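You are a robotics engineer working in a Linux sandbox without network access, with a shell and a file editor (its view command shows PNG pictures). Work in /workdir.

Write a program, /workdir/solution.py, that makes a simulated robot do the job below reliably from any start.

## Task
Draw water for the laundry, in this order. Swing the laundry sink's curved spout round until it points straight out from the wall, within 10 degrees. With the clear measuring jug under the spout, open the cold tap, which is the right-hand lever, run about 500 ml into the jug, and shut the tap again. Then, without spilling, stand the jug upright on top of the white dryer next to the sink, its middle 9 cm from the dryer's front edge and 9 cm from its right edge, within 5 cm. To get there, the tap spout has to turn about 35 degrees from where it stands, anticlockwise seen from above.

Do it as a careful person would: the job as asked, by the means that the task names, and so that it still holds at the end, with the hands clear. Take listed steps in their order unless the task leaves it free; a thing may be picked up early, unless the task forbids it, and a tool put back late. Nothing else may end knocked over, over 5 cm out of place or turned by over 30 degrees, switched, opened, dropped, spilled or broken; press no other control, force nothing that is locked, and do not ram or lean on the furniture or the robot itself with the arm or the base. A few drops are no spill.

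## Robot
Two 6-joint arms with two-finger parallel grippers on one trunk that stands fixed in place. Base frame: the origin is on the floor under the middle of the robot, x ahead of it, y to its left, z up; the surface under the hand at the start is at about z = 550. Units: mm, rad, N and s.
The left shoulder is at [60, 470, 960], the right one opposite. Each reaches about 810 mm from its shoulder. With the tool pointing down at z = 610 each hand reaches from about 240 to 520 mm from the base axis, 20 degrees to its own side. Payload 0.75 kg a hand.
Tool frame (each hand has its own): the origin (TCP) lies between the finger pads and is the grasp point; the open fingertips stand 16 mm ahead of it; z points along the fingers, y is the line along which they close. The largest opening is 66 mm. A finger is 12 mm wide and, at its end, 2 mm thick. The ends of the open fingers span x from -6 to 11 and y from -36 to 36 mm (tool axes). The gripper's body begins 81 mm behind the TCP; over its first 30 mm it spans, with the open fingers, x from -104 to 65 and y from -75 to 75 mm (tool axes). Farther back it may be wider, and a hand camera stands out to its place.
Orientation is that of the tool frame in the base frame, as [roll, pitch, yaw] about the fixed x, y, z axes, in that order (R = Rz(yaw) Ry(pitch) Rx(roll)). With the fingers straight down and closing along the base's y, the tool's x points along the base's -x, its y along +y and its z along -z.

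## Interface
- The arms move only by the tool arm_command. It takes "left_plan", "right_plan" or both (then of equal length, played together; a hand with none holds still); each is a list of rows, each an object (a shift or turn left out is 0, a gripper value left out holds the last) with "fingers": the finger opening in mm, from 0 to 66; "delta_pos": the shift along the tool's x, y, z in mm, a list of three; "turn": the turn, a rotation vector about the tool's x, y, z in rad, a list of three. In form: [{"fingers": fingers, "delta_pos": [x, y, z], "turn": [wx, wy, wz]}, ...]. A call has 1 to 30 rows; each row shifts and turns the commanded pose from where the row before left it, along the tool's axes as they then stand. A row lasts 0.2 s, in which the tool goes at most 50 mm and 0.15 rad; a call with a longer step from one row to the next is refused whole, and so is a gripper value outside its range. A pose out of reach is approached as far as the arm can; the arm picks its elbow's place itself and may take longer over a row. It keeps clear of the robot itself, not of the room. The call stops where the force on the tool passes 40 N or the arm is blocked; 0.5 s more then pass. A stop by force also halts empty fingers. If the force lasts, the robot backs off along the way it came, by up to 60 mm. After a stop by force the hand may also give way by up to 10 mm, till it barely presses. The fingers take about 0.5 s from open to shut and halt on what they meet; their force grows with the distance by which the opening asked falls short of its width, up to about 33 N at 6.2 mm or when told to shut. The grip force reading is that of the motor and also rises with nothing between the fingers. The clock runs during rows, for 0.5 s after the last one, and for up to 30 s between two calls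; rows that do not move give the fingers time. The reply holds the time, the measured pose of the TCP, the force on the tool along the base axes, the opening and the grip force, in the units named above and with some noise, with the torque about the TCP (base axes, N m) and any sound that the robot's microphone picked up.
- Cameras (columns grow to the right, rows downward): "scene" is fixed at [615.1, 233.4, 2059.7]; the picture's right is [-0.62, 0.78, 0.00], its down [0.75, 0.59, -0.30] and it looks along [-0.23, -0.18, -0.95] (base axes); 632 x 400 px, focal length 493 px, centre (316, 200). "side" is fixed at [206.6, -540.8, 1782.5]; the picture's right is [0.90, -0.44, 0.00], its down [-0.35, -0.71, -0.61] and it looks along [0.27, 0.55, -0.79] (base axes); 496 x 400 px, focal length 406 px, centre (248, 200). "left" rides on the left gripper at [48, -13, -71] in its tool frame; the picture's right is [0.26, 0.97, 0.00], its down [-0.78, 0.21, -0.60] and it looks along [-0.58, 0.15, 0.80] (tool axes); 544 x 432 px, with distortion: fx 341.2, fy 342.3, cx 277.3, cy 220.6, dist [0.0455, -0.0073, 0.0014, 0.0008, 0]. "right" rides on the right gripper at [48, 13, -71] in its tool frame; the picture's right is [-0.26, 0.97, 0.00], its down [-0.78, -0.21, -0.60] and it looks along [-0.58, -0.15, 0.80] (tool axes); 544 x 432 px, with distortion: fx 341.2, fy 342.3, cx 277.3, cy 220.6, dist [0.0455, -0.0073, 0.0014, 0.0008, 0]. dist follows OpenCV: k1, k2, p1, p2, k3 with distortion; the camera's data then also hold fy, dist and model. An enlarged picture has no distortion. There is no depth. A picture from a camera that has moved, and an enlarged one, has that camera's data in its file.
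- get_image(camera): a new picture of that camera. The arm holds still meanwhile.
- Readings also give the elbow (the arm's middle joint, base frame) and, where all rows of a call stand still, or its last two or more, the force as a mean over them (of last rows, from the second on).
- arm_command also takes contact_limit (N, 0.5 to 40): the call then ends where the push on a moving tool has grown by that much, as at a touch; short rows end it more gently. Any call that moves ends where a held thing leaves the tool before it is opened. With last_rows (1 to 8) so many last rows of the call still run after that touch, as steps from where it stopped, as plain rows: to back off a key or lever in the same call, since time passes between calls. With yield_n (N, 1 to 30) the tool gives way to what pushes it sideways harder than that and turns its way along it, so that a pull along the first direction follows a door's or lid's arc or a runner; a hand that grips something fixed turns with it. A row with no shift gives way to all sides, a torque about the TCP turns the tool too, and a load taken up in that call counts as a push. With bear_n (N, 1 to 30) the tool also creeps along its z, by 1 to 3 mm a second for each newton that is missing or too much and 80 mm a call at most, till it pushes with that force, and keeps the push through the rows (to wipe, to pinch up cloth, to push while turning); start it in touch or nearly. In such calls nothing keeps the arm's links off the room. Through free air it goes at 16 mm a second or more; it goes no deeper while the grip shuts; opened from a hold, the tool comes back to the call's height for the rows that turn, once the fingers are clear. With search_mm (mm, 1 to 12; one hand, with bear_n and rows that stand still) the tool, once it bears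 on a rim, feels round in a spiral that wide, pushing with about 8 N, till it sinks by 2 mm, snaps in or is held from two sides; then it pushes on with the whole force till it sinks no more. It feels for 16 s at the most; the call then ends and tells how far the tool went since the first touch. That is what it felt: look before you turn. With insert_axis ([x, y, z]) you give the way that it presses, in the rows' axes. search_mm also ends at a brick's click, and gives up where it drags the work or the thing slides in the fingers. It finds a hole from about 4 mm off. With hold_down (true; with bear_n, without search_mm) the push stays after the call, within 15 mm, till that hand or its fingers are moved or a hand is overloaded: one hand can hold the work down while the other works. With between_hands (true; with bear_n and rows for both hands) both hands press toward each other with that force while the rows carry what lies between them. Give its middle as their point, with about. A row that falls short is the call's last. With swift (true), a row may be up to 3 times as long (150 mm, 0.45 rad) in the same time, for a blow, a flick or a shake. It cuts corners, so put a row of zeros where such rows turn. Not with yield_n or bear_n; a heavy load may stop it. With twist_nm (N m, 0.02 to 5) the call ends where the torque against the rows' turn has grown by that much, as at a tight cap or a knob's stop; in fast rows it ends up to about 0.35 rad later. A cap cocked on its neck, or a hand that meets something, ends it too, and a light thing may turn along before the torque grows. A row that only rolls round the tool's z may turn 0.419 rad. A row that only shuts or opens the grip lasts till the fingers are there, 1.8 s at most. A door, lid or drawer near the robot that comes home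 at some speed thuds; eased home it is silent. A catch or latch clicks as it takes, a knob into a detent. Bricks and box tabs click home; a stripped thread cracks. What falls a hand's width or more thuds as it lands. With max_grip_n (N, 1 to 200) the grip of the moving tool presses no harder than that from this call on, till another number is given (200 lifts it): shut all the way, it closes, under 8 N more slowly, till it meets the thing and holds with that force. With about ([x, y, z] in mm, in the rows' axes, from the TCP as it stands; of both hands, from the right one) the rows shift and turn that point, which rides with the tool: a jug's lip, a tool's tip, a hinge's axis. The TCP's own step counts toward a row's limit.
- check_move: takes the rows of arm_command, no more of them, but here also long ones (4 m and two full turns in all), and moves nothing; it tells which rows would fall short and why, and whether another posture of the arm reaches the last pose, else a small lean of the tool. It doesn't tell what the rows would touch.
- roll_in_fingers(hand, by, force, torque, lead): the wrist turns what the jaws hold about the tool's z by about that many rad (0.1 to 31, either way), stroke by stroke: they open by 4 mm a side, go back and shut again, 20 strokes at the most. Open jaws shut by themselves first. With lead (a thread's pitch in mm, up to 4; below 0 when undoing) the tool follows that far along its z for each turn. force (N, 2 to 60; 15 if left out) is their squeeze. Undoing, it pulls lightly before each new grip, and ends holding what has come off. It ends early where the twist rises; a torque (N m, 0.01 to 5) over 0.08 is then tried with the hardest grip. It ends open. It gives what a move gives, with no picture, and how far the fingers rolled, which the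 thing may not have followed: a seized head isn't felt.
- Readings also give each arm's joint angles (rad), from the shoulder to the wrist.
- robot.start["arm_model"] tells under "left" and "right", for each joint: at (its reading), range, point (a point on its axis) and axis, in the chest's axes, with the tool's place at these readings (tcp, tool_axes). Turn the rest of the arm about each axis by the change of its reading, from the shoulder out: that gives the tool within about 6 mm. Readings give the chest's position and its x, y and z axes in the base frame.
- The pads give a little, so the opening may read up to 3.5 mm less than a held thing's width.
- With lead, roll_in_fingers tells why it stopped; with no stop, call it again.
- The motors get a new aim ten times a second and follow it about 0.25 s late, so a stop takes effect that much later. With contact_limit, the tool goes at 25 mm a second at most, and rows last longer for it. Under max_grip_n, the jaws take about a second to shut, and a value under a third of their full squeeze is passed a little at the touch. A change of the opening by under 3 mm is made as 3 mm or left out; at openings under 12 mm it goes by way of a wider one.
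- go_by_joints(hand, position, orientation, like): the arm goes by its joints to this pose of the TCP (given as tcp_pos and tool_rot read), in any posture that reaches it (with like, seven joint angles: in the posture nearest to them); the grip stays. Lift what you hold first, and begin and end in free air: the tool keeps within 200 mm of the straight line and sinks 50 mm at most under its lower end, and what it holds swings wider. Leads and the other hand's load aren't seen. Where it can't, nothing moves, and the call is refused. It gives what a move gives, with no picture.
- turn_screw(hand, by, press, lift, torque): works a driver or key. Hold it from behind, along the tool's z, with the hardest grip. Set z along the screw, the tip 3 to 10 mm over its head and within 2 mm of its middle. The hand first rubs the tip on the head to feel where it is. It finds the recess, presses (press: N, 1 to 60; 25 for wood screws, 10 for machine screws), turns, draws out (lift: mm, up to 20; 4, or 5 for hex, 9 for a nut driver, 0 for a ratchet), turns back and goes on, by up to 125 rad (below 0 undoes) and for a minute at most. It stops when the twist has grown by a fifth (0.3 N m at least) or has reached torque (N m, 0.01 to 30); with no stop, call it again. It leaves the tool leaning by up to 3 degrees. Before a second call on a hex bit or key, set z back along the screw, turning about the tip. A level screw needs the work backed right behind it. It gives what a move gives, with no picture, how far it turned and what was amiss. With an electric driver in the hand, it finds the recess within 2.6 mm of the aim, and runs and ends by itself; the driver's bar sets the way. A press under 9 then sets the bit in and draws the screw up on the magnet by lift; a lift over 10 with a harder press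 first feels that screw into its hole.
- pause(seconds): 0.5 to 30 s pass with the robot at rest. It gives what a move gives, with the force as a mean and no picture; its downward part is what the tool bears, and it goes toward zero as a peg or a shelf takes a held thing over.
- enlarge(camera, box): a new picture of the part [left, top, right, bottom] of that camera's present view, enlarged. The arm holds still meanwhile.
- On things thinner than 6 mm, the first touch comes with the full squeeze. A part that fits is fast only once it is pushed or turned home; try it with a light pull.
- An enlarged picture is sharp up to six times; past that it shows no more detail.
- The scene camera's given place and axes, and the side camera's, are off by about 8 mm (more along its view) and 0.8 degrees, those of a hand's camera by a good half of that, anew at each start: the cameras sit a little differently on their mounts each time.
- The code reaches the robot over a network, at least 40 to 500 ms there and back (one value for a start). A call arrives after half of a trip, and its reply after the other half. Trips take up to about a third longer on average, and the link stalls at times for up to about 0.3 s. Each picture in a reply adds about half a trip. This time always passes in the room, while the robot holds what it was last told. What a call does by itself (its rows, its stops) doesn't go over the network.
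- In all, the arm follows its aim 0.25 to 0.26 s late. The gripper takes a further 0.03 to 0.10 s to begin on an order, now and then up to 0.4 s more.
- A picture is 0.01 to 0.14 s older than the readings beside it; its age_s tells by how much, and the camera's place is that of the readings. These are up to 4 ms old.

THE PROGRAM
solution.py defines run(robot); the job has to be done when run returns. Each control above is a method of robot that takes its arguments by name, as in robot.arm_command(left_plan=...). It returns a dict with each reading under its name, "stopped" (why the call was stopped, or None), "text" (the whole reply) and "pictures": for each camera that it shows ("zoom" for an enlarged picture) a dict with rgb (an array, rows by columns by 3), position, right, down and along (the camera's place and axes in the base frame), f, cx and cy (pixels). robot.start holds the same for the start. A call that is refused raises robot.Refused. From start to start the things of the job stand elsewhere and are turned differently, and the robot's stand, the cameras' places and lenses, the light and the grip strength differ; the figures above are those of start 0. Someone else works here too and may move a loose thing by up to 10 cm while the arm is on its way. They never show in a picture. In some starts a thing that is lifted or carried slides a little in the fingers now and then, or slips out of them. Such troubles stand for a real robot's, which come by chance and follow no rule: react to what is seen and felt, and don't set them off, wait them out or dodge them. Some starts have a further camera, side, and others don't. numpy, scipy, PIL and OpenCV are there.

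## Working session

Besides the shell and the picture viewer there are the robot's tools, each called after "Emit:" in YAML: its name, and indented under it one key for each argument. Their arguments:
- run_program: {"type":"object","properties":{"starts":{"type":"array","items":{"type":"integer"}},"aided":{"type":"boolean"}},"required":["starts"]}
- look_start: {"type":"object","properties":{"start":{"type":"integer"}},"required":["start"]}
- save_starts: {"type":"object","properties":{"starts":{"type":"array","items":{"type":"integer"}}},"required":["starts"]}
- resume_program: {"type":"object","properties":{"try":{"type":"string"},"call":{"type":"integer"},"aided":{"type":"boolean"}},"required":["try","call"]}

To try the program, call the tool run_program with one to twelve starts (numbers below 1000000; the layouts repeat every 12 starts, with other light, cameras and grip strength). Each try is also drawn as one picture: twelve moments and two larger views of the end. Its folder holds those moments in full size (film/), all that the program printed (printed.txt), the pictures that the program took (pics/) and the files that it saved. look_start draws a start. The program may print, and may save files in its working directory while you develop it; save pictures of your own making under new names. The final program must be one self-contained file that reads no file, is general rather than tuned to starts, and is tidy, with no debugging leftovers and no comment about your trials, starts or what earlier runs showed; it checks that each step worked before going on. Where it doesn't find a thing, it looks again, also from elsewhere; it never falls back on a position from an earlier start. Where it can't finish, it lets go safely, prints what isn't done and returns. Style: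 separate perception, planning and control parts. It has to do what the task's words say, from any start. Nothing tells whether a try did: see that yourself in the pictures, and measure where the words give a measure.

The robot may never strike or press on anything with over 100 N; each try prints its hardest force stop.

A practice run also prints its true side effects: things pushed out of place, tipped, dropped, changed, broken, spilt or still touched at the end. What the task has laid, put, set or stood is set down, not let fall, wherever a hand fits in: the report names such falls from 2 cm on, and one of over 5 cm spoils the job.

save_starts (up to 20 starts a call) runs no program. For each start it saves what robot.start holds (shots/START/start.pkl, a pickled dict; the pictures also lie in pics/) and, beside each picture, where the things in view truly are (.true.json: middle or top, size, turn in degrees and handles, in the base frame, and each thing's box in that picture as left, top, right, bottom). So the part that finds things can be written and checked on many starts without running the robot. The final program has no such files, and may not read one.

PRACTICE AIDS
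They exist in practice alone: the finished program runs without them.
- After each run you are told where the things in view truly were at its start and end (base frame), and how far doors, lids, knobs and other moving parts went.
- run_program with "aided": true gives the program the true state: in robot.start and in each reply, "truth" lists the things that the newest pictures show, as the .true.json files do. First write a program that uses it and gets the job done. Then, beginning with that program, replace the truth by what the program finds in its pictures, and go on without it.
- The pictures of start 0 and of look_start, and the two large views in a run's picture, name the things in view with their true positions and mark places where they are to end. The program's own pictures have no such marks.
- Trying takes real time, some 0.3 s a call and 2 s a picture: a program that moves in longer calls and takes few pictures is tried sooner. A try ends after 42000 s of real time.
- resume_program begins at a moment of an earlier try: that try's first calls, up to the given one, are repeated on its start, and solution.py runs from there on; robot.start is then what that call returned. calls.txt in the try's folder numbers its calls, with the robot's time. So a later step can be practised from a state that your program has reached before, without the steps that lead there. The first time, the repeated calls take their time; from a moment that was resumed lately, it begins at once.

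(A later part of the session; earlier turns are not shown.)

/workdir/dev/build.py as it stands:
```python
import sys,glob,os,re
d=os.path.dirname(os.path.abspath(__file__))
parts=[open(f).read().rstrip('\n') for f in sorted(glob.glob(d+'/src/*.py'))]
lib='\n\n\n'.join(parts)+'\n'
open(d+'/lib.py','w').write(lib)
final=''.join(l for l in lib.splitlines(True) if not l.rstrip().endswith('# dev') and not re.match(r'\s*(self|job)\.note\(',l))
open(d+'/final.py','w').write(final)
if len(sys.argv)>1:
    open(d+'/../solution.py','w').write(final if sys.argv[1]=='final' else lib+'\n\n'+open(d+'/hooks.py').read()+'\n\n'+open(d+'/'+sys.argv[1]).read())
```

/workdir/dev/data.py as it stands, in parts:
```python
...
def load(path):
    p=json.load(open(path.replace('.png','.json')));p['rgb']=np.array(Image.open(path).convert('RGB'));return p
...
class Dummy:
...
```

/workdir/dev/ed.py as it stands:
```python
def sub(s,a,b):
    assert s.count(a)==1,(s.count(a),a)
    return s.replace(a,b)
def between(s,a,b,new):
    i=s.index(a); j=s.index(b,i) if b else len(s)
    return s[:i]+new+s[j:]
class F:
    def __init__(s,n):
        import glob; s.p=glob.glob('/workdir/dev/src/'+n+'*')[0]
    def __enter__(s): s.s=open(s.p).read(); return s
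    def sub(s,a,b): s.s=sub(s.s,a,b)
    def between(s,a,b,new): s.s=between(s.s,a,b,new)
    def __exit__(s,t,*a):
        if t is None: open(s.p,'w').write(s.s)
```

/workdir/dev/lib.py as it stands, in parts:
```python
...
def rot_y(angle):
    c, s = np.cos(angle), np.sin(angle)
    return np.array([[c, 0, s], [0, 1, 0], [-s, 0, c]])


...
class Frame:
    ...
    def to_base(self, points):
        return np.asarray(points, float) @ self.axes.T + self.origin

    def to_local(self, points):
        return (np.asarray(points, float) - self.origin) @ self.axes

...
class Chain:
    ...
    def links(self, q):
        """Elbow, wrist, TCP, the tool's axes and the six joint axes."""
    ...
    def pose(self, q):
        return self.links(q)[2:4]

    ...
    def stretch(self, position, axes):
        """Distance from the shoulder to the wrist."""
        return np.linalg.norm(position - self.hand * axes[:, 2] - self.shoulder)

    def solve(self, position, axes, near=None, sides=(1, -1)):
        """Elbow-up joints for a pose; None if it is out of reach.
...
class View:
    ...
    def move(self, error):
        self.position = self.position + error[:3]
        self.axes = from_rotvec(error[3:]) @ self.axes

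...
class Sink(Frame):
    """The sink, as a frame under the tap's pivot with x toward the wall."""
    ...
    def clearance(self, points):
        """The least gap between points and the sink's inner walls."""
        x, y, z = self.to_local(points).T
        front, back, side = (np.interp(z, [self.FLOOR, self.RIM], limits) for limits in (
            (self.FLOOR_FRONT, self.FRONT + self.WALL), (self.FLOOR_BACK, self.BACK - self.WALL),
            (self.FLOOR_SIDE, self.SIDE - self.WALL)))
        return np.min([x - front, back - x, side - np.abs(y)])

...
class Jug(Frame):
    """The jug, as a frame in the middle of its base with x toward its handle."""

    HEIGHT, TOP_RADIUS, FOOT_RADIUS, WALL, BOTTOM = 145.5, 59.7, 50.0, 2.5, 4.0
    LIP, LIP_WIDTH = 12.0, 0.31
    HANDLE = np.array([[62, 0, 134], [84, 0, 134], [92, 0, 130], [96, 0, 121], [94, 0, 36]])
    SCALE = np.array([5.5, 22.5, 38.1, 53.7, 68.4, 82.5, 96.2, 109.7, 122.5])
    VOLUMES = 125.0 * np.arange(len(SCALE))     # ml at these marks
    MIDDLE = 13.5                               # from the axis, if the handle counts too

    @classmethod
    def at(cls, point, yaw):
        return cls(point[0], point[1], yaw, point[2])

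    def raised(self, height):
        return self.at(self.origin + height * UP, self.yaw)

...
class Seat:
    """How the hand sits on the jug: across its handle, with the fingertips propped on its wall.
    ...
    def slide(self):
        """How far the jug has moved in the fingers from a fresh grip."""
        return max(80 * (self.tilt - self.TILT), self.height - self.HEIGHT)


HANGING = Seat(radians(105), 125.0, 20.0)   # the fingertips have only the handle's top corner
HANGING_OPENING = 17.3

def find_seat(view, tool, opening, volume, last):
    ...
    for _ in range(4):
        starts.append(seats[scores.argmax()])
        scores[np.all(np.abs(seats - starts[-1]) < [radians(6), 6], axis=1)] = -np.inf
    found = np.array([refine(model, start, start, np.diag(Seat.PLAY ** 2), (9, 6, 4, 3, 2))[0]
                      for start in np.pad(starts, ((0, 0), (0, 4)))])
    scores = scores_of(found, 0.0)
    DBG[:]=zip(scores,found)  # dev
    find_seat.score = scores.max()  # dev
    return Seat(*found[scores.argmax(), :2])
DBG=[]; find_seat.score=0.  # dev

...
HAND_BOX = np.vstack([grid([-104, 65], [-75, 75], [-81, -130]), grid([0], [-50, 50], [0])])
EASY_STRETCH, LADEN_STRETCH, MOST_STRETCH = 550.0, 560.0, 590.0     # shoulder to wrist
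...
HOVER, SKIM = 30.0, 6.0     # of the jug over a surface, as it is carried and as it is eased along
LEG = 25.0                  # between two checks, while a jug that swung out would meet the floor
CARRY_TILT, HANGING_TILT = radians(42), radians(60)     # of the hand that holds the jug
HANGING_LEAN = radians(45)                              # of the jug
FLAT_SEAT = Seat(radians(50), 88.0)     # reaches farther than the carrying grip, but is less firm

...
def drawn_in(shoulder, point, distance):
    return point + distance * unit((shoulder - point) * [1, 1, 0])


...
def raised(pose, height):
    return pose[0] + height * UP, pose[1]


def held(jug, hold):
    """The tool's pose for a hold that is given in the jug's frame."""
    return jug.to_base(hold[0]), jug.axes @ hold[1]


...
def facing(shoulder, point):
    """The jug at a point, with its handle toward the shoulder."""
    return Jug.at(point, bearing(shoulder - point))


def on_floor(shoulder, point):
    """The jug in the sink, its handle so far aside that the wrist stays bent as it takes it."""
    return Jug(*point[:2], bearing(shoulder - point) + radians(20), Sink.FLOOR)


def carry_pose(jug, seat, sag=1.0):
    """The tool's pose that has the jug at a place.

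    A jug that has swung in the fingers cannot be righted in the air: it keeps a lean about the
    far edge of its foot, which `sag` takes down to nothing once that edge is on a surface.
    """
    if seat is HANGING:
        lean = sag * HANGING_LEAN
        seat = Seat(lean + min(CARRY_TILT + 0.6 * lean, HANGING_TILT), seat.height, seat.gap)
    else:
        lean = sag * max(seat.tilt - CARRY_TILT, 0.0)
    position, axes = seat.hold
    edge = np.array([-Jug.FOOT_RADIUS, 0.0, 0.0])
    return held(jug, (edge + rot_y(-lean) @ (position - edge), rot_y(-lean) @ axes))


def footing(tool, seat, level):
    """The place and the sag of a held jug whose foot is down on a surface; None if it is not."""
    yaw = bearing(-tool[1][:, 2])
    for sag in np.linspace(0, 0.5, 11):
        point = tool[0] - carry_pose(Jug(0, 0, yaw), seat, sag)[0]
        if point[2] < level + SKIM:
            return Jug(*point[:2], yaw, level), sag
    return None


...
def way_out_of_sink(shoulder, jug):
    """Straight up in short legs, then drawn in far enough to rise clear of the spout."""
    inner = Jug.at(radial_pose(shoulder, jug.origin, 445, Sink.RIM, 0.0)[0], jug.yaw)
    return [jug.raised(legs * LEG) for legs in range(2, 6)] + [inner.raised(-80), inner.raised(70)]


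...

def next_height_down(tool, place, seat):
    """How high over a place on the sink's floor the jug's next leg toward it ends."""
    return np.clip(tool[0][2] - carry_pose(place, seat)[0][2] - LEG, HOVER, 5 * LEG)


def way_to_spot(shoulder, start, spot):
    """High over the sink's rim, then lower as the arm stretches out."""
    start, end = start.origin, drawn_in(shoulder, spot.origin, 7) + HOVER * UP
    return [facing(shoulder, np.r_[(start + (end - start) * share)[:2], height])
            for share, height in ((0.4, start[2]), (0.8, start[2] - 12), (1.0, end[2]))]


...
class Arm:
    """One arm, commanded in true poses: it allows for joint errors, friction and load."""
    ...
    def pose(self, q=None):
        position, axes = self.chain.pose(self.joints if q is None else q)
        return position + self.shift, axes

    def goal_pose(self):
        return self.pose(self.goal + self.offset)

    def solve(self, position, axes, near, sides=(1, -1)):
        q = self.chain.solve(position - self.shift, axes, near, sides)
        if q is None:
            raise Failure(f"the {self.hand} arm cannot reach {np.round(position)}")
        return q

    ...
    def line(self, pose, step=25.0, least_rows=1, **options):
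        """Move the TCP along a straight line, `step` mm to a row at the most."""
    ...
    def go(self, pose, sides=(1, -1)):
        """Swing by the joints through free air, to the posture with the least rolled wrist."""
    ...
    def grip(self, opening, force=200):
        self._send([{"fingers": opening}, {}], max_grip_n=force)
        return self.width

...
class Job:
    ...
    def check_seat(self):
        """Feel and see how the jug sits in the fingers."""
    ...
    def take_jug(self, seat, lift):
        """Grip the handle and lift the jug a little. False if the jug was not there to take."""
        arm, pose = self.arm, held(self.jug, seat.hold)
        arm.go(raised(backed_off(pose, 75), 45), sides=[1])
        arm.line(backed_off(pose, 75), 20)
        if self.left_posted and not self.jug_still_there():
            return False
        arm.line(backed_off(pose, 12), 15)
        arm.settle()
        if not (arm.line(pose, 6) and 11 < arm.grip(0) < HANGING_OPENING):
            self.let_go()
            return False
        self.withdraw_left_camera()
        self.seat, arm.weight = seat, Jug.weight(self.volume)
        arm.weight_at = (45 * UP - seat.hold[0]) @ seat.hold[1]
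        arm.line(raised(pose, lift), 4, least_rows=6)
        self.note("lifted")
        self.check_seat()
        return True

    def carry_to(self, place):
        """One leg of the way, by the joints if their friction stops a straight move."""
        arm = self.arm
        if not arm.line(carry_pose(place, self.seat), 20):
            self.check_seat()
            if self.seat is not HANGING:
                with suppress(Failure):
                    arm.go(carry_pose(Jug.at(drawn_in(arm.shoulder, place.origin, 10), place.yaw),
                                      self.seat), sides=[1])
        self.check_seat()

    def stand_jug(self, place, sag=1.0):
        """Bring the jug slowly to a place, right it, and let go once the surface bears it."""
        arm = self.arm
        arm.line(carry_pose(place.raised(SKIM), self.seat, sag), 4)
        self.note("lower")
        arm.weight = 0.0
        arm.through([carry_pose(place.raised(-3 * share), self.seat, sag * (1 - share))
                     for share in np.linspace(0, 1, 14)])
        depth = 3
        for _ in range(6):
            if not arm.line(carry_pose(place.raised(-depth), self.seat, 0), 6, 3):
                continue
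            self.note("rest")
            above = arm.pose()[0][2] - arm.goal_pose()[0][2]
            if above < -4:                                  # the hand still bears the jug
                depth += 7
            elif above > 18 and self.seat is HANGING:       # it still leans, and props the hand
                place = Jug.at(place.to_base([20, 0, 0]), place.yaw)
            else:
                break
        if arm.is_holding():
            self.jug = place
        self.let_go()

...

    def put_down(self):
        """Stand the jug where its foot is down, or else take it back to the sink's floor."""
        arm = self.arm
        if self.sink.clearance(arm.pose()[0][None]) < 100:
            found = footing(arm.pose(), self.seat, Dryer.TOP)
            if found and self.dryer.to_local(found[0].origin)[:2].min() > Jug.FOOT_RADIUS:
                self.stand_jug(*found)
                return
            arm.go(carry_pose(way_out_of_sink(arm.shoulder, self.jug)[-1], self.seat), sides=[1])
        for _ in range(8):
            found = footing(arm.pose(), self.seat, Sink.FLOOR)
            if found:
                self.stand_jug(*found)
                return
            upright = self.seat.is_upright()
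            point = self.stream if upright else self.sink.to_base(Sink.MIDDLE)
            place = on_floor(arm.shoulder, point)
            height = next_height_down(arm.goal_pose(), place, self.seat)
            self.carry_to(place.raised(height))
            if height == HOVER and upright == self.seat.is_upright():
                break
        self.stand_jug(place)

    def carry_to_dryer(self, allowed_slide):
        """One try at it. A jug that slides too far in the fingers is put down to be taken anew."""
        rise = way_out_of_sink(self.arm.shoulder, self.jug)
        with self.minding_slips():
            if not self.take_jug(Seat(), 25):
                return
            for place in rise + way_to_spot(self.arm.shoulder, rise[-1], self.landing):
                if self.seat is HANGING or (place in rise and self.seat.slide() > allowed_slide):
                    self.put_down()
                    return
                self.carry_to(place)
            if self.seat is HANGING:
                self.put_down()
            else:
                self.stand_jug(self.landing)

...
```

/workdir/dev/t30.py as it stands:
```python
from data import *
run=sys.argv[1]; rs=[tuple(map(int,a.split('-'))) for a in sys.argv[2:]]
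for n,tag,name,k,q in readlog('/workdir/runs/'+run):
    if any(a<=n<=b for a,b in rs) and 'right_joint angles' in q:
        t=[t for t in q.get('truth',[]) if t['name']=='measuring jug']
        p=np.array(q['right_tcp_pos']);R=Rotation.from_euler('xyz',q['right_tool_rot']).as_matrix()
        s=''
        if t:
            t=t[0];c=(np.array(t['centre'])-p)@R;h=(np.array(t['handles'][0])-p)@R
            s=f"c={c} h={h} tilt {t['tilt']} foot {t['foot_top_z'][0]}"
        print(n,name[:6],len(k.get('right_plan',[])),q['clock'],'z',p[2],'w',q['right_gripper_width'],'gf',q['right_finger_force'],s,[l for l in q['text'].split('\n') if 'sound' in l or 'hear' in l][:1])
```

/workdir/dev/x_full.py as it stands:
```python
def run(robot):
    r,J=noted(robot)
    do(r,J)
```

```bash
cd /workdir/dev; cp -r src src_v6; cat > e.py <<'E'
from ed import *
with F('45') as f:
    f.sub('''def footing(tool''','''def eased_pose(arm, jug, seat):
    """The tool's pose that has the jug in the air over a place.

    The farther the jug has slid, the worse the fingers' leverage on it. Leaning it forward, as
    far as the reach allows, makes up for that: it brings the weight nearer under the grip.
    """
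    if seat is HANGING:
        return carry_pose(jug, seat)
    position, axes = seat.hold
    least = max(seat.tilt - CARRY_TILT, 0.0)
    most = np.clip(3 * (seat.tilt - Seat.TILT - radians(1.5)), 0, MOST_LEAN)
    for lean in np.linspace(max(most, least), least, 10):
        height = (rot_y(-lean) @ (position - Jug.FAR_EDGE))[2]
        point, tool = held(jug, (np.r_[position[:2], height], rot_y(-lean) @ axes))
        if arm.chain.stretch(point - arm.shift, tool) < LADEN_STRETCH:
            break
    return point, tool


def footing(tool''')
    f.sub('''    edge = np.array([-Jug.FOOT_RADIUS, 0.0, 0.0])
    return held(jug, (edge + rot_y(-lean) @ (position - edge), rot_y(-lean) @ axes))
''','''    turn = rot_y(-lean)
    return held(jug, (Jug.FAR_EDGE + turn @ (position - Jug.FAR_EDGE), turn @ axes))
''')
    f.sub('''HANGING_LEAN = radians(45)                              # of the jug
''','''MOST_LEAN, HANGING_LEAN = radians(26), radians(45)      # of the jug; it spills at about 48 degrees
''')
    f.between('def next_height_down(','def way_to_spot','''def next_height_down(arm, place, seat):
    """How high over a place on the sink's floor the jug's next leg toward it ends."""
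    height = arm.goal_pose()[0][2] - eased_pose(arm, place, seat)[0][2]
    return np.clip(height - LEG, HOVER, 5 * LEG)


''')
with F('30') as f:
    f.sub('''    MIDDLE = 13.5 ''','''    FAR_EDGE = np.array([-FOOT_RADIUS, 0, 0])   # of its foot, as seen from the handle
    MIDDLE = 13.5 ''')
    f.sub('''    return Seat(*found[scores.argmax(), :2])
''','''    if scores.max() < 0.12 and opening > LOOSE_OPENING:     # it has swung out of the picture
        return HANGING
    return Seat(*found[scores.argmax(), :2])
''')
    f.sub('HANGING_OPENING = 17.3','LOOSE_OPENING, HANGING_OPENING = 14.8, 17.3')
with F('60') as f:
    f.between('''    def carry_to(self''','''    def stand_jug''','''    def carry_to(self, place):
        """One leg of the way, by the joints if their friction stops a straight move."""
        arm = self.arm
        if not arm.line(eased_pose(arm, place, self.seat), 20):
            self.check_seat()
            if self.seat is not HANGING:
                nearer = Jug.at(drawn_in(arm.shoulder, place.origin, 10), place.yaw)
                with suppress(Failure):
                    arm.go(eased_pose(arm, nearer, self.seat), sides=[1])
        self.check_seat()

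''')
    f.sub('''            arm.go(carry_pose(way_out_of_sink(arm.shoulder, self.jug)[-1], self.seat), sides=[1])
''','''            high = eased_pose(arm, way_out_of_sink(arm.shoulder, self.jug)[-1], self.seat)
            position, axes = arm.goal_pose()
            arm.line((np.r_[drawn_in(arm.shoulder, position, 30)[:2], high[0][2]], axes), 20)
            arm.line(high, 20)
            self.check_seat()
''')
    f.sub('next_height_down(arm.goal_pose(), place, self.seat)','next_height_down(arm, place, self.seat)')
    f.sub('''        if self.sink.clearance(arm.pose()[0][None]) < 100:
''','''        if not self.over_sink_floor():
''')
    f.sub('''    def put_down(self):''','''    def over_sink_floor(self):
        return self.sink.clearance(self.arm.pose()[0][None]) > 100

    def put_down(self):''')
    f.sub('''                if self.seat is HANGING or (place in rise and self.seat.slide() > allowed_slide):
''','''                slid = self.seat.slide() > allowed_slide and self.over_sink_floor()
                if slid or self.seat is HANGING:
''')
E
python3 e.py; python3 build.py x_full.py; cat > t37.py <<'E'
from data import *
st=pickle.load(open('/workdir/shots/8/start.pkl','rb')); A=Arm(Dummy(st),'right'); ch=A.chain
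for y0,land in((-220,50),(-270,76),(-320,90)):
  sink=Sink(797,y0); j=on_floor(ch.shoulder,np.array([797-190,y0,551.])); landing=facing(ch.shoulder,np.array([250+land,y0+380+land,850.]))
  rise=way_out_of_sink(ch.shoulder,j)
  for s in(Seat(),Seat(radians(38),65),Seat(radians(43),70),Seat(radians(47),75)):
    o=[]
    for pl in rise[::2]+rise[-1:]+way_to_spot(ch.shoulder,rise[-1],landing):
        p,R=eased_pose(A,pl,s); q=ch.solve(p,R,None,[1])
        o.append(f"lean{np.degrees(s.tilt-np.arccos(-R[2,2])):.0f} c{sink.clearance(p[None]):.0f} s{ch.stretch(p,R):.0f} {None if q is None else np.degrees(q[3:5]).round(0).astype(int)}")
    print(y0,round(np.degrees(s.tilt)),' | '.join(o))
E
python3 t37.py
```

```text
-220 34 lean-0 c157 s458 [80 15] | lean-0 c161 s448 [64 17] | lean-0 c159 s294 [61 20] | lean-0 c160 s356 [25 44] | lean-0 c96 s395 [ 0 38] | lean-0 c2 s503 [ 0 45] | lean-0 c-93 s564 [ 0 51]
-220 38 lean7 c159 s460 [56 16] | lean7 c163 s453 [44 20] | lean7 c159 s307 [40 24] | lean7 c159 s377 [20 51] | lean7 c95 s416 [ 0 47] | lean7 c3 s521 [ 0 54] | lean3 c-92 s560 [ 0 49]
-220 43 lean22 c162 s480 [19 28] | lean22 c166 s477 [16 34] | lean22 c158 s346 [16 38] | lean22 c158 s424 [10 67] | lean22 c94 s465 [ 0 66] | lean20 c5 s557 [ 0 71] | lean6 c-91 s556 [ 0 47]
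-220 47 lean26 c164 s477 [19 28] | lean26 c167 s475 [16 34] | lean26 c157 s347 [16 39] | lean26 c157 s428 [11 68] | lean26 c94 s468 [ 0 67] | lean24 c6 s559 [ 0 72] | lean10 c-90 s558 [ 0 49]
-270 34 lean-0 c160 s440 [92 15] | lean-0 c164 s429 [74 16] | lean-0 c169 s294 [61 20] | lean-0 c170 s356 [25 44] | lean-0 c111 s388 [ 0 38] | lean-0 c-24 s492 [ 0 44] | lean-0 c-120 s551 [ 0 48]
-270 38 lean7 c162 s442 [66 15] | lean7 c166 s434 [50 18] | lean7 c169 s307 [40 24] | lean7 c169 s377 [20 51] | lean7 c111 s409 [ 0 46] | lean7 c-23 s510 [ 0 52] | lean5 c-119 s557 [ 0 52]
-270 43 lean22 c165 s461 [21 25] | lean22 c169 s458 [17 31] | lean22 c168 s346 [16 38] | lean22 c168 s424 [10 67] | lean22 c110 s459 [ 0 65] | lean22 c-21 s556 [ 0 74] | lean8 c-118 s553 [ 0 50]
-270 47 lean26 c167 s458 [21 26] | lean26 c171 s456 [18 31] | lean26 c167 s347 [16 39] | lean26 c167 s428 [11 68] | lean26 c109 s461 [ 0 66] | lean26 c-20 s558 [ 0 75] | lean12 c-117 s555 [ 0 51]
-320 34 lean-0 c163 s425 [100  16] | lean-0 c167 s414 [82 16] | lean-0 c177 s294 [61 20] | lean-0 c178 s356 [25 44] | lean-0 c121 s376 [ 0 38] | lean-0 c-39 s469 [ 0 41] | lean-0 c-135 s525 [ 0 43]
-320 38 lean7 c165 s427 [74 14] | lean7 c169 s419 [56 17] | lean7 c177 s307 [40 24] | lean7 c177 s377 [20 51] | lean7 c120 s397 [ 0 46] | lean7 c-38 s488 [ 0 50] | lean7 c-134 s541 [ 0 52]
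-320 43 lean22 c169 s446 [23 23] | lean22 c173 s443 [19 29] | lean22 c176 s346 [16 38] | lean22 c176 s424 [10 67] | lean22 c119 s447 [ 0 65] | lean22 c-37 s535 [ 0 71] | lean15 c-133 s556 [ 0 60]
-320 47 lean26 c170 s443 [23 23] | lean26 c174 s441 [19 29] | lean26 c175 s347 [16 39] | lean26 c175 s428 [11 68] | lean26 c118 s450 [ 0 66] | lean26 c-36 s536 [ 0 72] | lean19 c-132 s557 [ 0 61]
```

```bash
cd /workdir/dev; sed -i 's/self.arm.pose()\[0\]\[None\]) > 100/self.arm.pose()[0][None]) > 60/' src/60_job.py; python3 build.py x_full.py; grep -n "> 60" src/60_job.py
```

```text
417:        return self.sink.clearance(self.arm.pose()[0][None]) > 60
```

Emit:
run_program:
  starts: [111,106,13]
  aided: true

```text
start 111: the program ran to its end; ended at 219 s after 190 calls; force stops 2, the hardest at 40 N; side effects: none; picture: runs/043_start111/film.png
truly, at the start (base frame, mm): tap spout middle [733.0, -175.0, 1130.0], turned to -35.0 degrees (shut 0.0, open 60.0); measuring jug middle [573.0, -189.0, 622.0], turned 89.0 degrees; tumble dryer top top [535.0, 460.0, 850.0], turned -90.0 degrees; tumble dryer program dial middle [236.0, 465.0, 776.0], turned to 0.0 degrees (shut 0.0, open 315.0); lint roller middle [614.0, 320.0, 1446.0], turned -96.0 degrees; hand towel middle [552.0, 599.0, 861.0], its own corners [[401.0, 700.0, 853.0], [399.0, 693.0, 859.0], [396.0, 685.0, 864.0], [415.0, 699.0, 870.0]], 26% lying open
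truly, at the end (base frame, mm): tap spout middle [719.0, -220.0, 1130.0], turned to 0.2 degrees (shut 0.0, open 60.0); measuring jug middle [332.0, 234.0, 922.0], turned -111.0 degrees; tumble dryer top top [535.0, 460.0, 850.0], turned -90.0 degrees; tumble dryer program dial middle [236.0, 465.0, 776.0], turned to 0.0 degrees (shut 0.0, open 315.0); hand towel middle [552.0, 599.0, 861.0], its own corners [[401.0, 700.0, 853.0], [399.0, 693.0, 859.0], [396.0, 685.0, 864.0], [415.0, 699.0, 870.0]], 26% lying open
truly, parts that move: tap spout turns from 0 (shut) to 60 (open) degrees: -35 at the start, -35.4 to 0.2 on the way, 0.2 at the end; tumble dryer program dial turns from 0 (shut) to 315 (open) degrees: 0 at the start, 0 to 0 on the way, 0 at the end; hot tap turns from 0 (shut) to 85 (open) degrees: 0 at the start, 0 to 0 on the way, 0 at the end; cold tap turns from 0 (shut) to 85 (open) degrees: 0 at the start, 0 to 30.8 on the way, -0 at the end; tumble dryer power button slides from 0 (shut) to 2 (open) mm: -0 at the start, -0 to -0 on the way, -0 at the end; tumble dryer start button slides from 0 (shut) to 2 (open) mm: -0 at the start, -0 to -0 on the way, -0 at the end
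STOP 72 lead stopped in row 8 (right hand): the force on the tool passed its limit at 40 N (the readings are from after the stop); the commanded pose is now the measured one
STOP 120 lever stopped in row 7 (right hand): the force on the tool passed its limit at 40 N (the readings are from after the stop); the commanded pose is now the measured one
Done: the jug stands on the dryer with about 501 ml in it.

start 106: the program ran to its end; ended at 251 s after 204 calls; force stops 0; side effects: none; picture: runs/043_start106/film.png
truly, at the start (base frame, mm): tap spout middle [733.0, -275.0, 1130.0], turned to -35.0 degrees (shut 0.0, open 60.0); measuring jug middle [593.0, -353.0, 622.0], turned -90.0 degrees; tumble dryer top top [535.0, 360.0, 850.0], turned -90.0 degrees; hand towel middle [552.0, 498.0, 861.0], its own corners [[401.0, 600.0, 853.0], [399.0, 593.0, 859.0], [396.0, 585.0, 864.0], [415.0, 599.0, 870.0]], 26% lying open; tumble dryer water tank middle [318.0, 548.0, 768.0], slid to 0.0 (shut 0.0, open 200.0); tumble dryer program dial middle [236.0, 365.0, 776.0], turned to 0.0 degrees (shut 0.0, open 315.0)
truly, at the end (base frame, mm): tap spout middle [719.0, -321.0, 1130.0], turned to 0.3 degrees (shut 0.0, open 60.0); measuring jug middle [335.0, 140.0, 922.0], turned -114.0 degrees; tumble dryer top top [535.0, 360.0, 850.0], turned -90.0 degrees; hand towel middle [552.0, 498.0, 861.0], its own corners [[401.0, 600.0, 853.0], [399.0, 593.0, 859.0], [396.0, 585.0, 864.0], [415.0, 599.0, 870.0]], 26% lying open; tumble dryer water tank middle [318.0, 548.0, 768.0], slid to 0.0 (shut 0.0, open 200.0); tumble dryer program dial middle [236.0, 365.0, 776.0], turned to 0.0 degrees (shut 0.0, open 315.0)
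truly, parts that move: tap spout turns from 0 (shut) to 60 (open) degrees: -35 at the start, -35.9 to 0.3 on the way, 0.3 at the end; tumble dryer water tank slides from 0 (shut) to 200 (open) mm: 0 at the start, 0 to 0 on the way, 0 at the end; tumble dryer program dial turns from 0 (shut) to 315 (open) degrees: 0 at the start, 0 to 0 on the way, 0 at the end; tumble dryer start button slides from 0 (shut) to 2 (open) mm: -0 at the start, -0 to -0 on the way, -0 at the end; hot tap turns from 0 (shut) to 85 (open) degrees: 0 at the start, 0 to 0 on the way, 0 at the end; cold tap turns from 0 (shut) to 85 (open) degrees: 0 at the start, 0 to 26.7 on the way, -0 at the end
Done: the jug stands on the dryer with about 510 ml in it.

start 13: the program ran to its end; ended at 217 s after 186 calls; force stops 2, the hardest at 40 N; side effects: measuring jug tipped; picture: runs/043_start13/film.png
truly, at the start (base frame, mm): tap spout middle [733.0, -175.0, 1130.0], turned to -35.0 degrees (shut 0.0, open 60.0); measuring jug middle [596.0, -230.0, 622.0], turned 1.0 degrees; tumble dryer top top [535.0, 460.0, 850.0], turned -90.0 degrees; tumble dryer program dial middle [236.0, 465.0, 776.0], turned to 0.0 degrees (shut 0.0, open 315.0); lint roller middle [614.0, 320.0, 1446.0], turned -96.0 degrees; hand towel middle [552.0, 598.0, 861.0], its own corners [[401.0, 700.0, 853.0], [399.0, 693.0, 859.0], [397.0, 685.0, 864.0], [415.0, 699.0, 870.0]], 26% lying open
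truly, at the end (base frame, mm): tap spout middle [719.0, -222.0, 1130.0], turned to 1.6 degrees (shut 0.0, open 60.0); measuring jug middle [360.0, -326.0, 598.0], turned 150.0 degrees; tumble dryer top top [535.0, 460.0, 850.0], turned -90.0 degrees; tumble dryer program dial middle [236.0, 465.0, 776.0], turned to 0.0 degrees (shut 0.0, open 315.0); hand towel middle [552.0, 598.0, 861.0], its own corners [[401.0, 700.0, 853.0], [399.0, 693.0, 859.0], [397.0, 685.0, 864.0], [415.0, 699.0, 870.0]], 26% lying open; lint roller middle [614.0, 320.0, 1446.0], turned -96.0 degrees
truly, parts that move: tap spout turns from 0 (shut) to 60 (open) degrees: -35 at the start, -35 to 1.6 on the way, 1.6 at the end; tumble dryer program dial turns from 0 (shut) to 315 (open) degrees: 0 at the start, 0 to 0 on the way, 0 at the end; hot tap turns from 0 (shut) to 85 (open) degrees: 0 at the start, 0 to 0 on the way, 0 at the end; cold tap turns from 0 (shut) to 85 (open) degrees: 0 at the start, 0 to 27.6 on the way, -0 at the end
STOP 72 lead stopped in row 8 (right hand): the force on the tool passed its limit at 40 N (the readings are from after the stop); the commanded pose is now the measured one
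STOP 121 lever stopped in row 7 (right hand): the force on the tool passed its limit at 40 N (the readings are from after the stop); the commanded pose is now the measured one
Stopped: the jug was not found standing in the sink. Not done: stand the jug in its place on the dryer
```

```bash
cd /workdir/dev; python3 brief.py 043 | sed -E 's/ sink:.*PRESSED//'; sed -n '/deliver_jug/,$p' ../runs/043_start13/notes.txt; python3 t30.py 043_start13 146-172
```

```text
043_start106 247.8s L-0.40@0.83[-0.0] j.54(3,2,1) j.60(3,1,1) j.54(3,2,1) lifted(t1,s34,z570) S35/58.31[34,t1] S37/106.25[39,t4]w17.1 S105/125.25[41,t10]w17.4 lower(t6,s41,z589) rest(t2,s41,z548) rest(t1,s42,z550) rest(t0,s42,z549) released(t0,s42,z550) left:0.69 left:0.61 j.54(3,3,2) j.60(3,2,1) j.53(2,3,1) lifted(t0,s33,z572) S33/61.32[33,t0] S34/60.32[34,t1] S34/60.34[34,t1] S33/61.34[34,t1] S34/61.35[34,t1] S34/60.32[34,t0] S34/59.35[34,t1] S34/59.28[34,t0] S35/60.29[34,t1] S40/63.26[39,t4]w13.8 lower(t1,s38,z859) rest(t1,s39,z849) released(t0,s40,z850) j.46(3,3,0) placed:[91.6/94.5/0./]/[90./88./0.] | water [0, 37] [505, 505, 510, 510, 510]
043_start111 216.5s L2.20@0.95[-0.0] j.61(2,1,0) j.69(2,1,0) j.70(2,-0,1) lifted(t1,s33,z565) S35/62.25[34,t1] S35/62.27[34,t1] S35/62.28[34,t1] S35/63.27[34,t0] S34/63.26[34,t1] S34/62.29[34,t0] S33/64.29[34,t0] S35/63.25[34,t1] S35/64.25[34,t0] S39/65.23[38,t4]w13.9 lower(t0,s38,z855) rest(t1,s38,z849) released(t0,s39,z850) j.46(3,3,-34) placed:[49.2/52.2/0./]/[50./50./0.] lifted(t1,s51,z850) S51/89.22[50,t1]w14.5 lower(t0,s51,z862) rest(t0,s51,z850) released(t0,s51,z850) j.40(5,2,13) placed:[92./86.1/0./]/[86./82./0.] | water [29, 51] [416, 458, 501, 501, 501]
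043_start13 209.7s L2.20@0.89[-0.0] j.58(2,2,0) j.66(2,2,0) j.62(3,1,0) lifted(t1,s34,z566) S30/63.28[34,t1] S34/60.30[35,t5] S34/59.32[34,t1] S34/58.31[34,t1] S105/125.31[133,t99]w22.1 S105/125.31[122,t61]w21.8 lower(t61,s122,z540) rest(t81,s130,z528) rest(t81,s129,z527) rest(t81,s129,z526) rest(t81,s129,z525) rest(t81,s129,z523) rest(t84,s124,z510) released(t86,s121,z506) left:0.69 left:0.63 j.22(156,114,-44) j.18(156,114,82) j.20(157,113,-59) released(t86,s-54,z501) | water [29, 51] [403, 429, 492, 497, 492]
144.1 #136 deliver_jug | e=[-1.2 -0.1 -1.5] F=[-0. -2.  4.] w=65.9 q=[27, 16, 110, 2, 56, 0]
152.7 #139 jug [-190.9   -3.4] yaw -135 0.62 true [-193.5   -4.5] yaw -135 tilt 0
164.2 #146 lifted tilt 1 seat 34.4 foot 566.0 tool 33.3 | e=[-3.1 -1.5 -8. ] F=[ 13.   5. -24.] w=13.0 q=[16, 59, 90, 87, 17, -110]
164.2 #147 seat 30.15 62.77 0.28 tilt 1 seat 34.4 foot 566.0 tool 33.3 | e=[-3.1 -1.5 -8. ] F=[ 13.   5. -24.] w=13.0 q=[16, 59, 90, 87, 17, -110]
165.8 #149 seat 33.72 60.39 0.30 tilt 5 seat 34.6 foot 586.0 tool 29.9 | e=[-2.8  0.7 -5.9] F=[ -2.  -0. -17.] w=13.0 q=[16, 54, 90, 59, 18, -80]
167.4 #151 seat 33.85 58.55 0.32 tilt 1 seat 34.2 foot 617.0 tool 33.1 | e=[-2.7 -1.2 -7.1] F=[ 15.   5. -22.] w=13.0 q=[16, 51, 94, 72, 18, -93]
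169.0 #153 seat 34.31 58.23 0.31 tilt 1 seat 33.7 foot 639.0 tool 33.5 | e=[-3.2 -1.9 -7.6] F=[ 15.   5. -22.] w=13.0 q=[15, 47, 96, 67, 19, -88]
170.7 #154 seat 105.00 125.00 0.31 tilt 99 seat 133.0 foot 562.0 tool 34.2 | e=[-1.3 -1.1 -1.7] F=[ 10.   4. -15.] w=22.1 q=[15, 43, 97, 61, 20, -82]
172.5 #155 seat 105.00 125.00 0.31 tilt 61 seat 122.5 foot 563.0 tool 61.6 | e=[ 5.5  3.8 12.6] F=[-12.  -5.   8.] w=21.8 q=[22, 47, 98, 136, 34, -153]
174.7 #156 lower tilt 61 seat 122.3 foot 540.0 tool 61.9 | e=[ 6.5  4.9 13.9] F=[-12.  -4.   8.] w=21.8 q=[22, 51, 96, 138, 36, -155]
179.6 #158 rest tilt 81 seat 130.0 foot 528.0 tool 48.4 | e=[23.5 15.3 37.8] F=[ 8.  7. 26.] w=21.8 q=[16, 45, 113, 133, 32, -159]
181.0 #159 rest tilt 81 seat 128.9 foot 527.0 tool 47.3 | e=[25.9 12.6 37.8] F=[14.  8. 15.] w=21.8 q=[15, 43, 117, 134, 33, -162]
182.5 #160 rest tilt 81 seat 128.7 foot 526.0 tool 47.5 | e=[27.1 11.6 37.3] F=[14.  8. 16.] w=21.8 q=[13, 42, 120, 136, 35, -167]
184.0 #161 rest tilt 81 seat 128.9 foot 525.0 tool 47.7 | e=[29.2 10.1 37. ] F=[14.  7. 16.] w=21.8 q=[10, 41, 124, 135, 38, -169]
185.4 #162 rest tilt 81 seat 128.8 foot 523.0 tool 47.9 | e=[28.1 11.1 36. ] F=[12.  7. 19.] w=21.8 q=[8, 41, 127, 136, 40, -173]
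186.9 #163 rest tilt 84 seat 124.5 foot 510.0 tool 42.0 | e=[12.4  1.7 16.1] F=[ 9. 11. 11.] w=20.5 q=[6, 41, 131, 134, 38, -176]
188.3 #164 released tilt 86 seat 121.4 foot 506.0 tool 40.0 | e=[ 4.  -7.9  5.6] F=[4. 0. 2.] w=65.6 q=[5, 42, 131, 134, 37, -175]
195.3 #168 left 0.69
197.3 #170 left 0.63
197.3 #173 jug [-268.8    0.7] yaw 106 0.22 true [-425.3 -112.8] yaw 150 tilt 86
201.7 #177 jug [-268.9    0.7] yaw -128 0.18 true [-425.3 -112.8] yaw 150 tilt 86
206.2 #181 jug [-268.4    0.3] yaw 91 0.20 true [-425.3 -112.8] yaw 150 tilt 86
209.7 #182 released tilt 86 seat -53.6 foot 501.0 tool 0.5 | e=[-2.5  0.5 -2.8] F=[1. 1. 5.] w=65.6 q=[27, 16, 109, 2, 57, 0]
146 arm_co 7 164.2 z 643.3 w 13.0 gf 30.6 c=[-35.5   5.   28.4] h=[ 25.4   4.1 -24. ] tilt 1 foot 566.0 []
148 arm_co 2 165.8 z 670.5 w 13.0 gf 30.8 c=[-38.9   4.1  27.9] h=[ 22.7   3.5 -23.8] tilt 5 foot 586.0 []
150 arm_co 2 167.4 z 693.5 w 13.0 gf 31.3 c=[-37.2   4.6  28.1] h=[ 24.2   3.8 -23.7] tilt 1 foot 616.0 []
152 arm_co 2 169.0 z 715.5 w 13.0 gf 30.9 c=[-38.    4.8  27.7] h=[ 23.8   4.1 -23.6] tilt 1 foot 639.0 []
154 arm_co 2 170.7 z 745.2 w 22.1 gf 30.7 c=[97.5 -1.9 37.7] h=[ 37.2   2.5 -15.4] tilt 99 foot 562.0 []
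155 arm_co 6 172.5 z 784.2 w 21.8 gf 31.1 c=[98.1  8.4 50.6] h=[ 46.5   9.8 -11.6] tilt 61 foot 563.0 []
156 arm_co 7 174.7 z 761.8 w 21.8 gf 31.1 c=[97.7  8.9 50.6] h=[ 46.1   9.9 -12. ] tilt 61 foot 540.0 []
157 arm_co 14 178.3 z 727.0 w 21.9 gf 29.1 c=[100.1   9.3  39.1] h=[ 41.7   9.9 -15.8] tilt 81 foot 527.0 []
158 arm_co 3 179.6 z 726.9 w 21.8 gf 31.2 c=[100.2   9.   38.9] h=[ 41.5   8.8 -15.6] tilt 81 foot 528.0 []
159 arm_co 4 181.0 z 726.6 w 21.8 gf 31.1 c=[99.2  9.4 40.4] h=[ 41.6   9.3 -15.2] tilt 81 foot 527.0 []
160 arm_co 4 182.5 z 726.0 w 21.8 gf 30.9 c=[98.6  8.9 39.9] h=[ 41.1   9.7 -16. ] tilt 81 foot 526.0 []
161 arm_co 4 184.0 z 726.1 w 21.8 gf 30.9 c=[98.9  9.1 39.5] h=[ 41.2   9.6 -16.3] tilt 81 foot 525.0 []
162 arm_co 4 185.4 z 724.9 w 21.8 gf 31.4 c=[98.3  7.1 39.8] h=[ 39.9  10.1 -16.9] tilt 81 foot 523.0 []
163 arm_co 4 186.9 z 704.4 w 20.5 gf 31.3 c=[ 84.  -24.   38.4] h=[ 35.5   7.1 -18.6] tilt 84 foot 510.0 []
164 arm_co 2 188.3 z 694.4 w 65.6 gf 0.0 c=[ 69.2 -16.6  42.6] h=[ 28.8  27.2 -11.4] tilt 86 foot 506.0 []
165 arm_co 6 190.3 z 766.6 w 65.6 gf 0.0 c=[106.6  61.9 126.4] h=[129.3 138.5 132.9] tilt 86 foot 516.0 []
166 go_by_ 0 193.4 z 859.1 w 65.6 gf 0.1 c=[ 35.5 -24.8 261.9] h=[ 68.4  37.7 300.3] tilt 86 foot 501.0 []
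167 go_by_ 0 195.3 z 859.8 w 65.6 gf 0.0 c=[ 37.  -24.6 262.6] h=[ 70.   38.1 300.8] tilt 86 foot 501.0 []
169 go_by_ 0 197.3 z 860.5 w 65.6 gf 0.1 c=[ 38.2 -24.  263.3] h=[ 71.2  38.7 301.3] tilt 86 foot 501.0 []
```

```bash
cd /workdir/dev; for r in 023_start13 024_start13 037_start106 037_start13 ; do echo $r; grep -hE "slip|STOP" ../runs/$r/printed.txt | cut -c1-120; [ -f ../runs/$r/notes.txt ] && sed -n '/deliver/,$p' ../runs/$r/notes.txt | grep -E " (seat|lifted|jug) " | sed -E 's/\|.*w=/w=/; s/ q=.*//' | head -8; done; cat x_fault.py; sed -n '/^def scan/,/^def refine/p' src/20_vision.py
```

```text
023_start13
024_start13
STOP 82 lead stopped in row 9 (right hand): the force on the tool passed its limit at 40 N (the readings are from after 
STOP 131 lever stopped in row 7 (right hand): the force on the tool passed its limit at 40 N (the readings are from afte
161.8 #151 jug [-178.4   -0.7] yaw -157 0.51 true [-190.6   -3.7] yaw -157 tilt 0
171.7 #158 seat 44.38 82.69 0.45 tilt 1 seat 45.8 foot 582.0 tool 44.8 w=14.1
174.6 #160 seat 45.68 84.01 0.47 tilt 1 seat 46.3 foot 722.0 tool 45.4 w=14.1
176.8 #162 seat 45.84 84.26 0.35 tilt 1 seat 45.9 foot 930.0 tool 45.6 w=14.1
179.4 #164 seat 45.62 83.74 0.36 tilt 1 seat 45.8 foot 930.0 tool 45.5 w=14.1
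182.3 #166 seat 43.58 83.97 0.37 tilt 1 seat 46.1 foot 914.0 tool 45.2 w=14.1
184.4 #168 seat 44.42 82.98 0.43 tilt 3 seat 45.9 foot 870.0 tool 43.4 w=14.1
186.9 #169 lower tilt 2 seat 45.9 foot 849.0 tool 44.2 w=14.1
037_start106
STOP 104 lever stopped in row 7 (right hand): the force on the tool passed its limit at 40 N (the readings are from afte
STOP 130 seat stopped in row 5 (right hand): the force on the tool passed its limit at 40 N (the readings are from after
STOP 136 lower stopped in row 12 (right hand): the held thing left the tool; the commanded pose is now the measured one
037_start13
STOP 121 pressed stopped in row 2 (right hand): the force on the tool passed its limit at 40 N (the readings are from af
STOP 196 seat stopped in row 4 (right hand): the force on the tool passed its limit at 40 N (the readings are from after
STOP 248 seat stopped in row 4 (right hand): the force on the tool passed its limit at 40 N (the readings are from after
STOP 299 seat stopped in row 4 (right hand): the force on the tool passed its limit at 40 N (the readings are from after
STOP 350 seat stopped in row 4 (right hand): the force on the tool passed its limit at 40 N (the readings are from after
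def run(robot):
    P=_json.load(open('/workdir/dev/exp.json'))
    r,J=noted(robot); arm=J.arm; J.survey(); J.swing_spout(); J.fill_jug(); out=open('exp.txt','w')
    def say(tag):
        t=r.truth['measuring jug']; s=J.seat
        print(f"  {tag} #{r.n-1} {arm.clock:.0f}s lean {t['tilt']} foot {t['foot_top_z'][0]:.0f} at {J.sink.to_local(t['centre'])[:2].round()} yaw {t['yaw']:.0f} w={arm.width} seat {'-' if s is None else f'{np.degrees(s.tilt):.0f}/{s.height:.0f}'} {'STOP' if arm.reply['stopped'] else ''}",file=out,flush=True)
    note=J.note; st={}
    def loud(*w):
        note(*w)
        if st.get('on') and w[0] in('seat','lower','rest','released'): say(w[0])
    J.note=loud; carry=J.carry_to
    def faulty(place):
        st['leg']+=1
        if st['leg']==st['at']:
            arm._send([{'fingers':st['open']}]+[{}]*st['rows']+[{'fingers':0}]); say('fault'); st['on']=True
        carry(place)
    J.carry_to=faulty
    for i,(at,opening,rows) in enumerate(P):
        st.update(leg=0,at=at,open=opening,rows=rows,on=False)
        try:
            if i: J.measure_water(); print(f'  left {J.volume:.0f} ml',file=out,flush=True); J.fill_jug(); J.centre_jug(35.0,radians(15))
            print('case',at,opening,rows,file=out,flush=True)
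            J.carry_to_dryer(12.0); say('end')
            if J.sink.to_local(arm.pose()[0])[1]>Sink.SIDE-60: return
        except Failure as e: print('fail',e,file=out,flush=True); return
def scan(view, outline, origins, axes, blur):
    """Mean evidence for an outline at each of many placements."""
    scores = []
    for first in range(0, len(origins), 1000):
        turned = np.swapaxes(axes[first:first + 1000], 1, 2)
        points = outline.points @ turned + origins[first:first + 1000, None]
        scores.append(view.evidence(*view.trace(points, outline.tangents @ turned),
                                    blur=blur).mean(axis=1))
    return np.concatenate(scores)


def refine(model, start, mean, covariance, reaches=(5, 4, 3, 2, 2)):
```

```bash
cd /workdir/dev; cat exp.json; echo; grep -E "case|fault|end" ../runs/039_start13/exp.txt ../runs/040_start13/exp.txt | cut -d: -f2 | cut -c1-110; cat > e.py <<'E'
from ed import *
with F('45') as f:
    f.sub('min(CARRY_TILT + 0.6 * lean, HANGING_TILT)','min(CARRY_TILT + 1.6 * lean, HANGING_TILT)')
    f.sub('radians(42), radians(60) ','radians(42), radians(82) ')
with F('30') as f:
    f.sub('''    if scores.max() < 0.12 and opening > LOOSE_OPENING:     # it has swung out of the picture
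''','''    if scores.max() < 0.15 and opening > LOOSE_OPENING:     # it has swung out of the picture
''')
    f.sub('14.8, 17.3','14.8, 19.0')
with F('60') as f:
    f.sub('11 < arm.grip(0) < HANGING_OPENING','11 < arm.grip(0) < 17')
E
python3 e.py; python3 build.py x_fault.py; cat > t37.py <<'E'
from data import *
st=pickle.load(open('/workdir/shots/8/start.pkl','rb')); A=Arm(Dummy(st),'right'); ch=A.chain
for y0 in(-220,-270,-320):
  sink=Sink(797,y0); j=on_floor(ch.shoulder,sink.to_base(Sink.MIDDLE)); j0=on_floor(ch.shoulder,np.array([607,y0,551.]))
  top=way_out_of_sink(ch.shoulder,j0)[-1]
  for pl,sag in((top,1),(j.raised(125),1),(j.raised(30),1),(j,.75),(j,.55),(j,.3),(j,0),(j0,.5),(j0,0)):
      p,R=carry_pose(pl,HANGING,sag); q=ch.solve(p,R,None,[1])
      s=''
      if q is not None:
          el,wr=ch.links(q)[:2]; pts=np.linspace(wr,el,20); pts=pts[pts[:,2]<890]
          s=f"wrist {sink.to_local(wr).round()} arm clear {sink.clearance(pts) if len(pts) else 0:.0f} q {np.degrees(q).round().astype(int)}"
      print(y0,sag,sink.to_local(p).round(),f"box {sink.clearance(HAND_BOX@R.T+p):.0f}",s)
E
python3 t37.py
```

```text
[[3,20,0],[4,20,0],[5,20,0],[6,19,0],[5,18,0],[4,21,1]]

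case 1 20 0
  fault #159 176s lean 0 foot 550 at [-193.   -8.] yaw -138 w=13.8 seat 33/60 
  end #168 189s lean 0 foot 550 at [-194.  -12.] yaw -140 w=65.9 seat - 
case 2 20 0
  fault #203 224s lean 0 foot 550 at [-187.   -5.] yaw -139 w=19.5 seat 34/62 
  end #210 241s lean 0 foot 550 at [-200.  -13.] yaw -140 w=65.9 seat - 
case 3 20 0
  fault #247 280s lean 4 foot 548 at [-199.  -11.] yaw -139 w=21.8 seat 35/62 
  end #258 297s lean 0 foot 550 at [-251.   20.] yaw -138 w=65.8 seat - 
case 3 20 0
  fault #151 165s lean 7 foot 546 at [-198.   -7.] yaw -134 w=21.8 seat 31/64 
  end #157 181s lean 0 foot 550 at [-222.  -33.] yaw -134 w=65.8 seat - 
case 4 20 0
  fault #196 220s lean 43 foot 533 at [-251.  -61.] yaw -134 w=21.8 seat 35/63 
  end #203 232s lean 0 foot 550 at [-270.   10.] yaw -140 w=65.9 seat - 
case 5 20 0
  fault #260 295s lean 6 foot 546 at [-279.   15.] yaw 129 w=0.0 seat 31/70 
  end #263 301s lean 6 foot 544 at [-274.  -19.] yaw 1 w=65.8 seat - 
case 6 19 0
  end #386 435s lean 0 foot 550 at [-199.   -9.] yaw -144 w=65.9 seat - 
case 5 18 0
  fault #427 476s lean 48 foot 552 at [-228.  -27.] yaw -144 w=18.4 seat 35/61 
  end #434 492s lean 5 foot 544 at [-275.  -12.] yaw -5 w=65.9 seat - 
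case 4 21 1
  fault #560 615s lean 43 foot 527 at [-217.  -52.] yaw -138 w=21.8 seat 33/61 STOP
  end #568 630s lean 0 foot 550 at [-265.    3.] yaw -143 w=65.9 seat - 
-220 1 [-309.  -42. 1111.] box 77 wrist [-450. -181. 1138.] arm clear 0 q [  14   -7  122  114   34 -123]
-220 1 [-233.   45.  857.] box 131 wrist [-362. -105.  884.] arm clear 167 q [  21   42  106  145   55 -163]
-220 1 [-233.   45.  762.] box 124 wrist [-362. -105.  789.] arm clear 140 q [  21   58   99  148   62 -168]
-220 0.75 [-255.   18.  728.] box 116 wrist [-385. -132.  756.] arm clear 121 q [  19   63  102  147   69 -172]
-220 0.55 [-273.   -2.  720.] box 98 
-220 0.3 [-293.  -25.  709.] box 77 wrist [-409. -160.  798.] arm clear 107 q [  15   53  114  142   54 -172]
-220 0 [-312.  -47.  688.] box 67 wrist [-399. -148.  836.] arm clear 120 q [  17   47  115  130   28 -159]
-220 0.5 [-215.  -25.  719.] box 85 wrist [-355. -162.  760.] arm clear 101 q [  13   63   98  145   62 -169]
-220 0 [-253.  -62.  688.] box 55 wrist [-348. -156.  836.] arm clear 111 q [  14   50  104  119   23 -145]
-270 1 [-294.  -26. 1111.] box 89 wrist [-446. -154. 1138.] arm clear 0 q [   9   -7  122  114   34 -123]
-270 1 [-231.   43.  857.] box 132 wrist [-372.  -96.  884.] arm clear 165 q [  16   40  112  146   58 -165]
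-270 1 [-231.   43.  762.] box 125 wrist [-372.  -96.  789.] arm clear 135 q [  16   57  104  149   66 -170]
-270 0.75 [-256.   18.  728.] box 112 
-270 0.55 [-275.   -0.  720.] box 92 
-270 0.3 [-296.  -21.  709.] box 69 
-270 0 [-317.  -42.  688.] box 58 wrist [-412. -135.  836.] arm clear 113 q [  11   46  120  134   31 -164]
-270 0.5 [-217.  -23.  719.] box 91 wrist [-367. -149.  760.] arm clear 118 q [   8   62  102  145   65 -171]
-270 0 [-257.  -57.  688.] box 64 wrist [-360. -143.  836.] arm clear 126 q [   9   49  108  124   25 -151]
-320 1 [-281.  -14. 1111.] box 99 wrist [-443. -128. 1138.] arm clear 0 q [   4   -7  122  114   34 -123]
-320 1 [-229.   41.  857.] box 134 wrist [-382.  -85.  884.] arm clear 155 q [  10   39  116  147   61 -166]
-320 1 [-229.   41.  762.] box 126 wrist [-382.  -85.  789.] arm clear 130 q [  10   56  109  149   69 -172]
-320 0.75 [-256.   19.  728.] box 108 
-320 0.55 [-277.    2.  720.] box 87 
-320 0.3 [-300.  -17.  709.] box 62 
-320 0 [-322.  -36.  688.] box 50 wrist [-425. -121.  836.] arm clear 102 q [   5   45  124  137   33 -168]
-320 0.5 [-219.  -20.  719.] box 99 wrist [-378. -134.  760.] arm clear 130 q [   3   61  106  145   67 -172]
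-320 0 [-262.  -51.  688.] box 75 wrist [-371. -128.  836.] arm clear 142 q [   3   48  112  128   27 -156]
```

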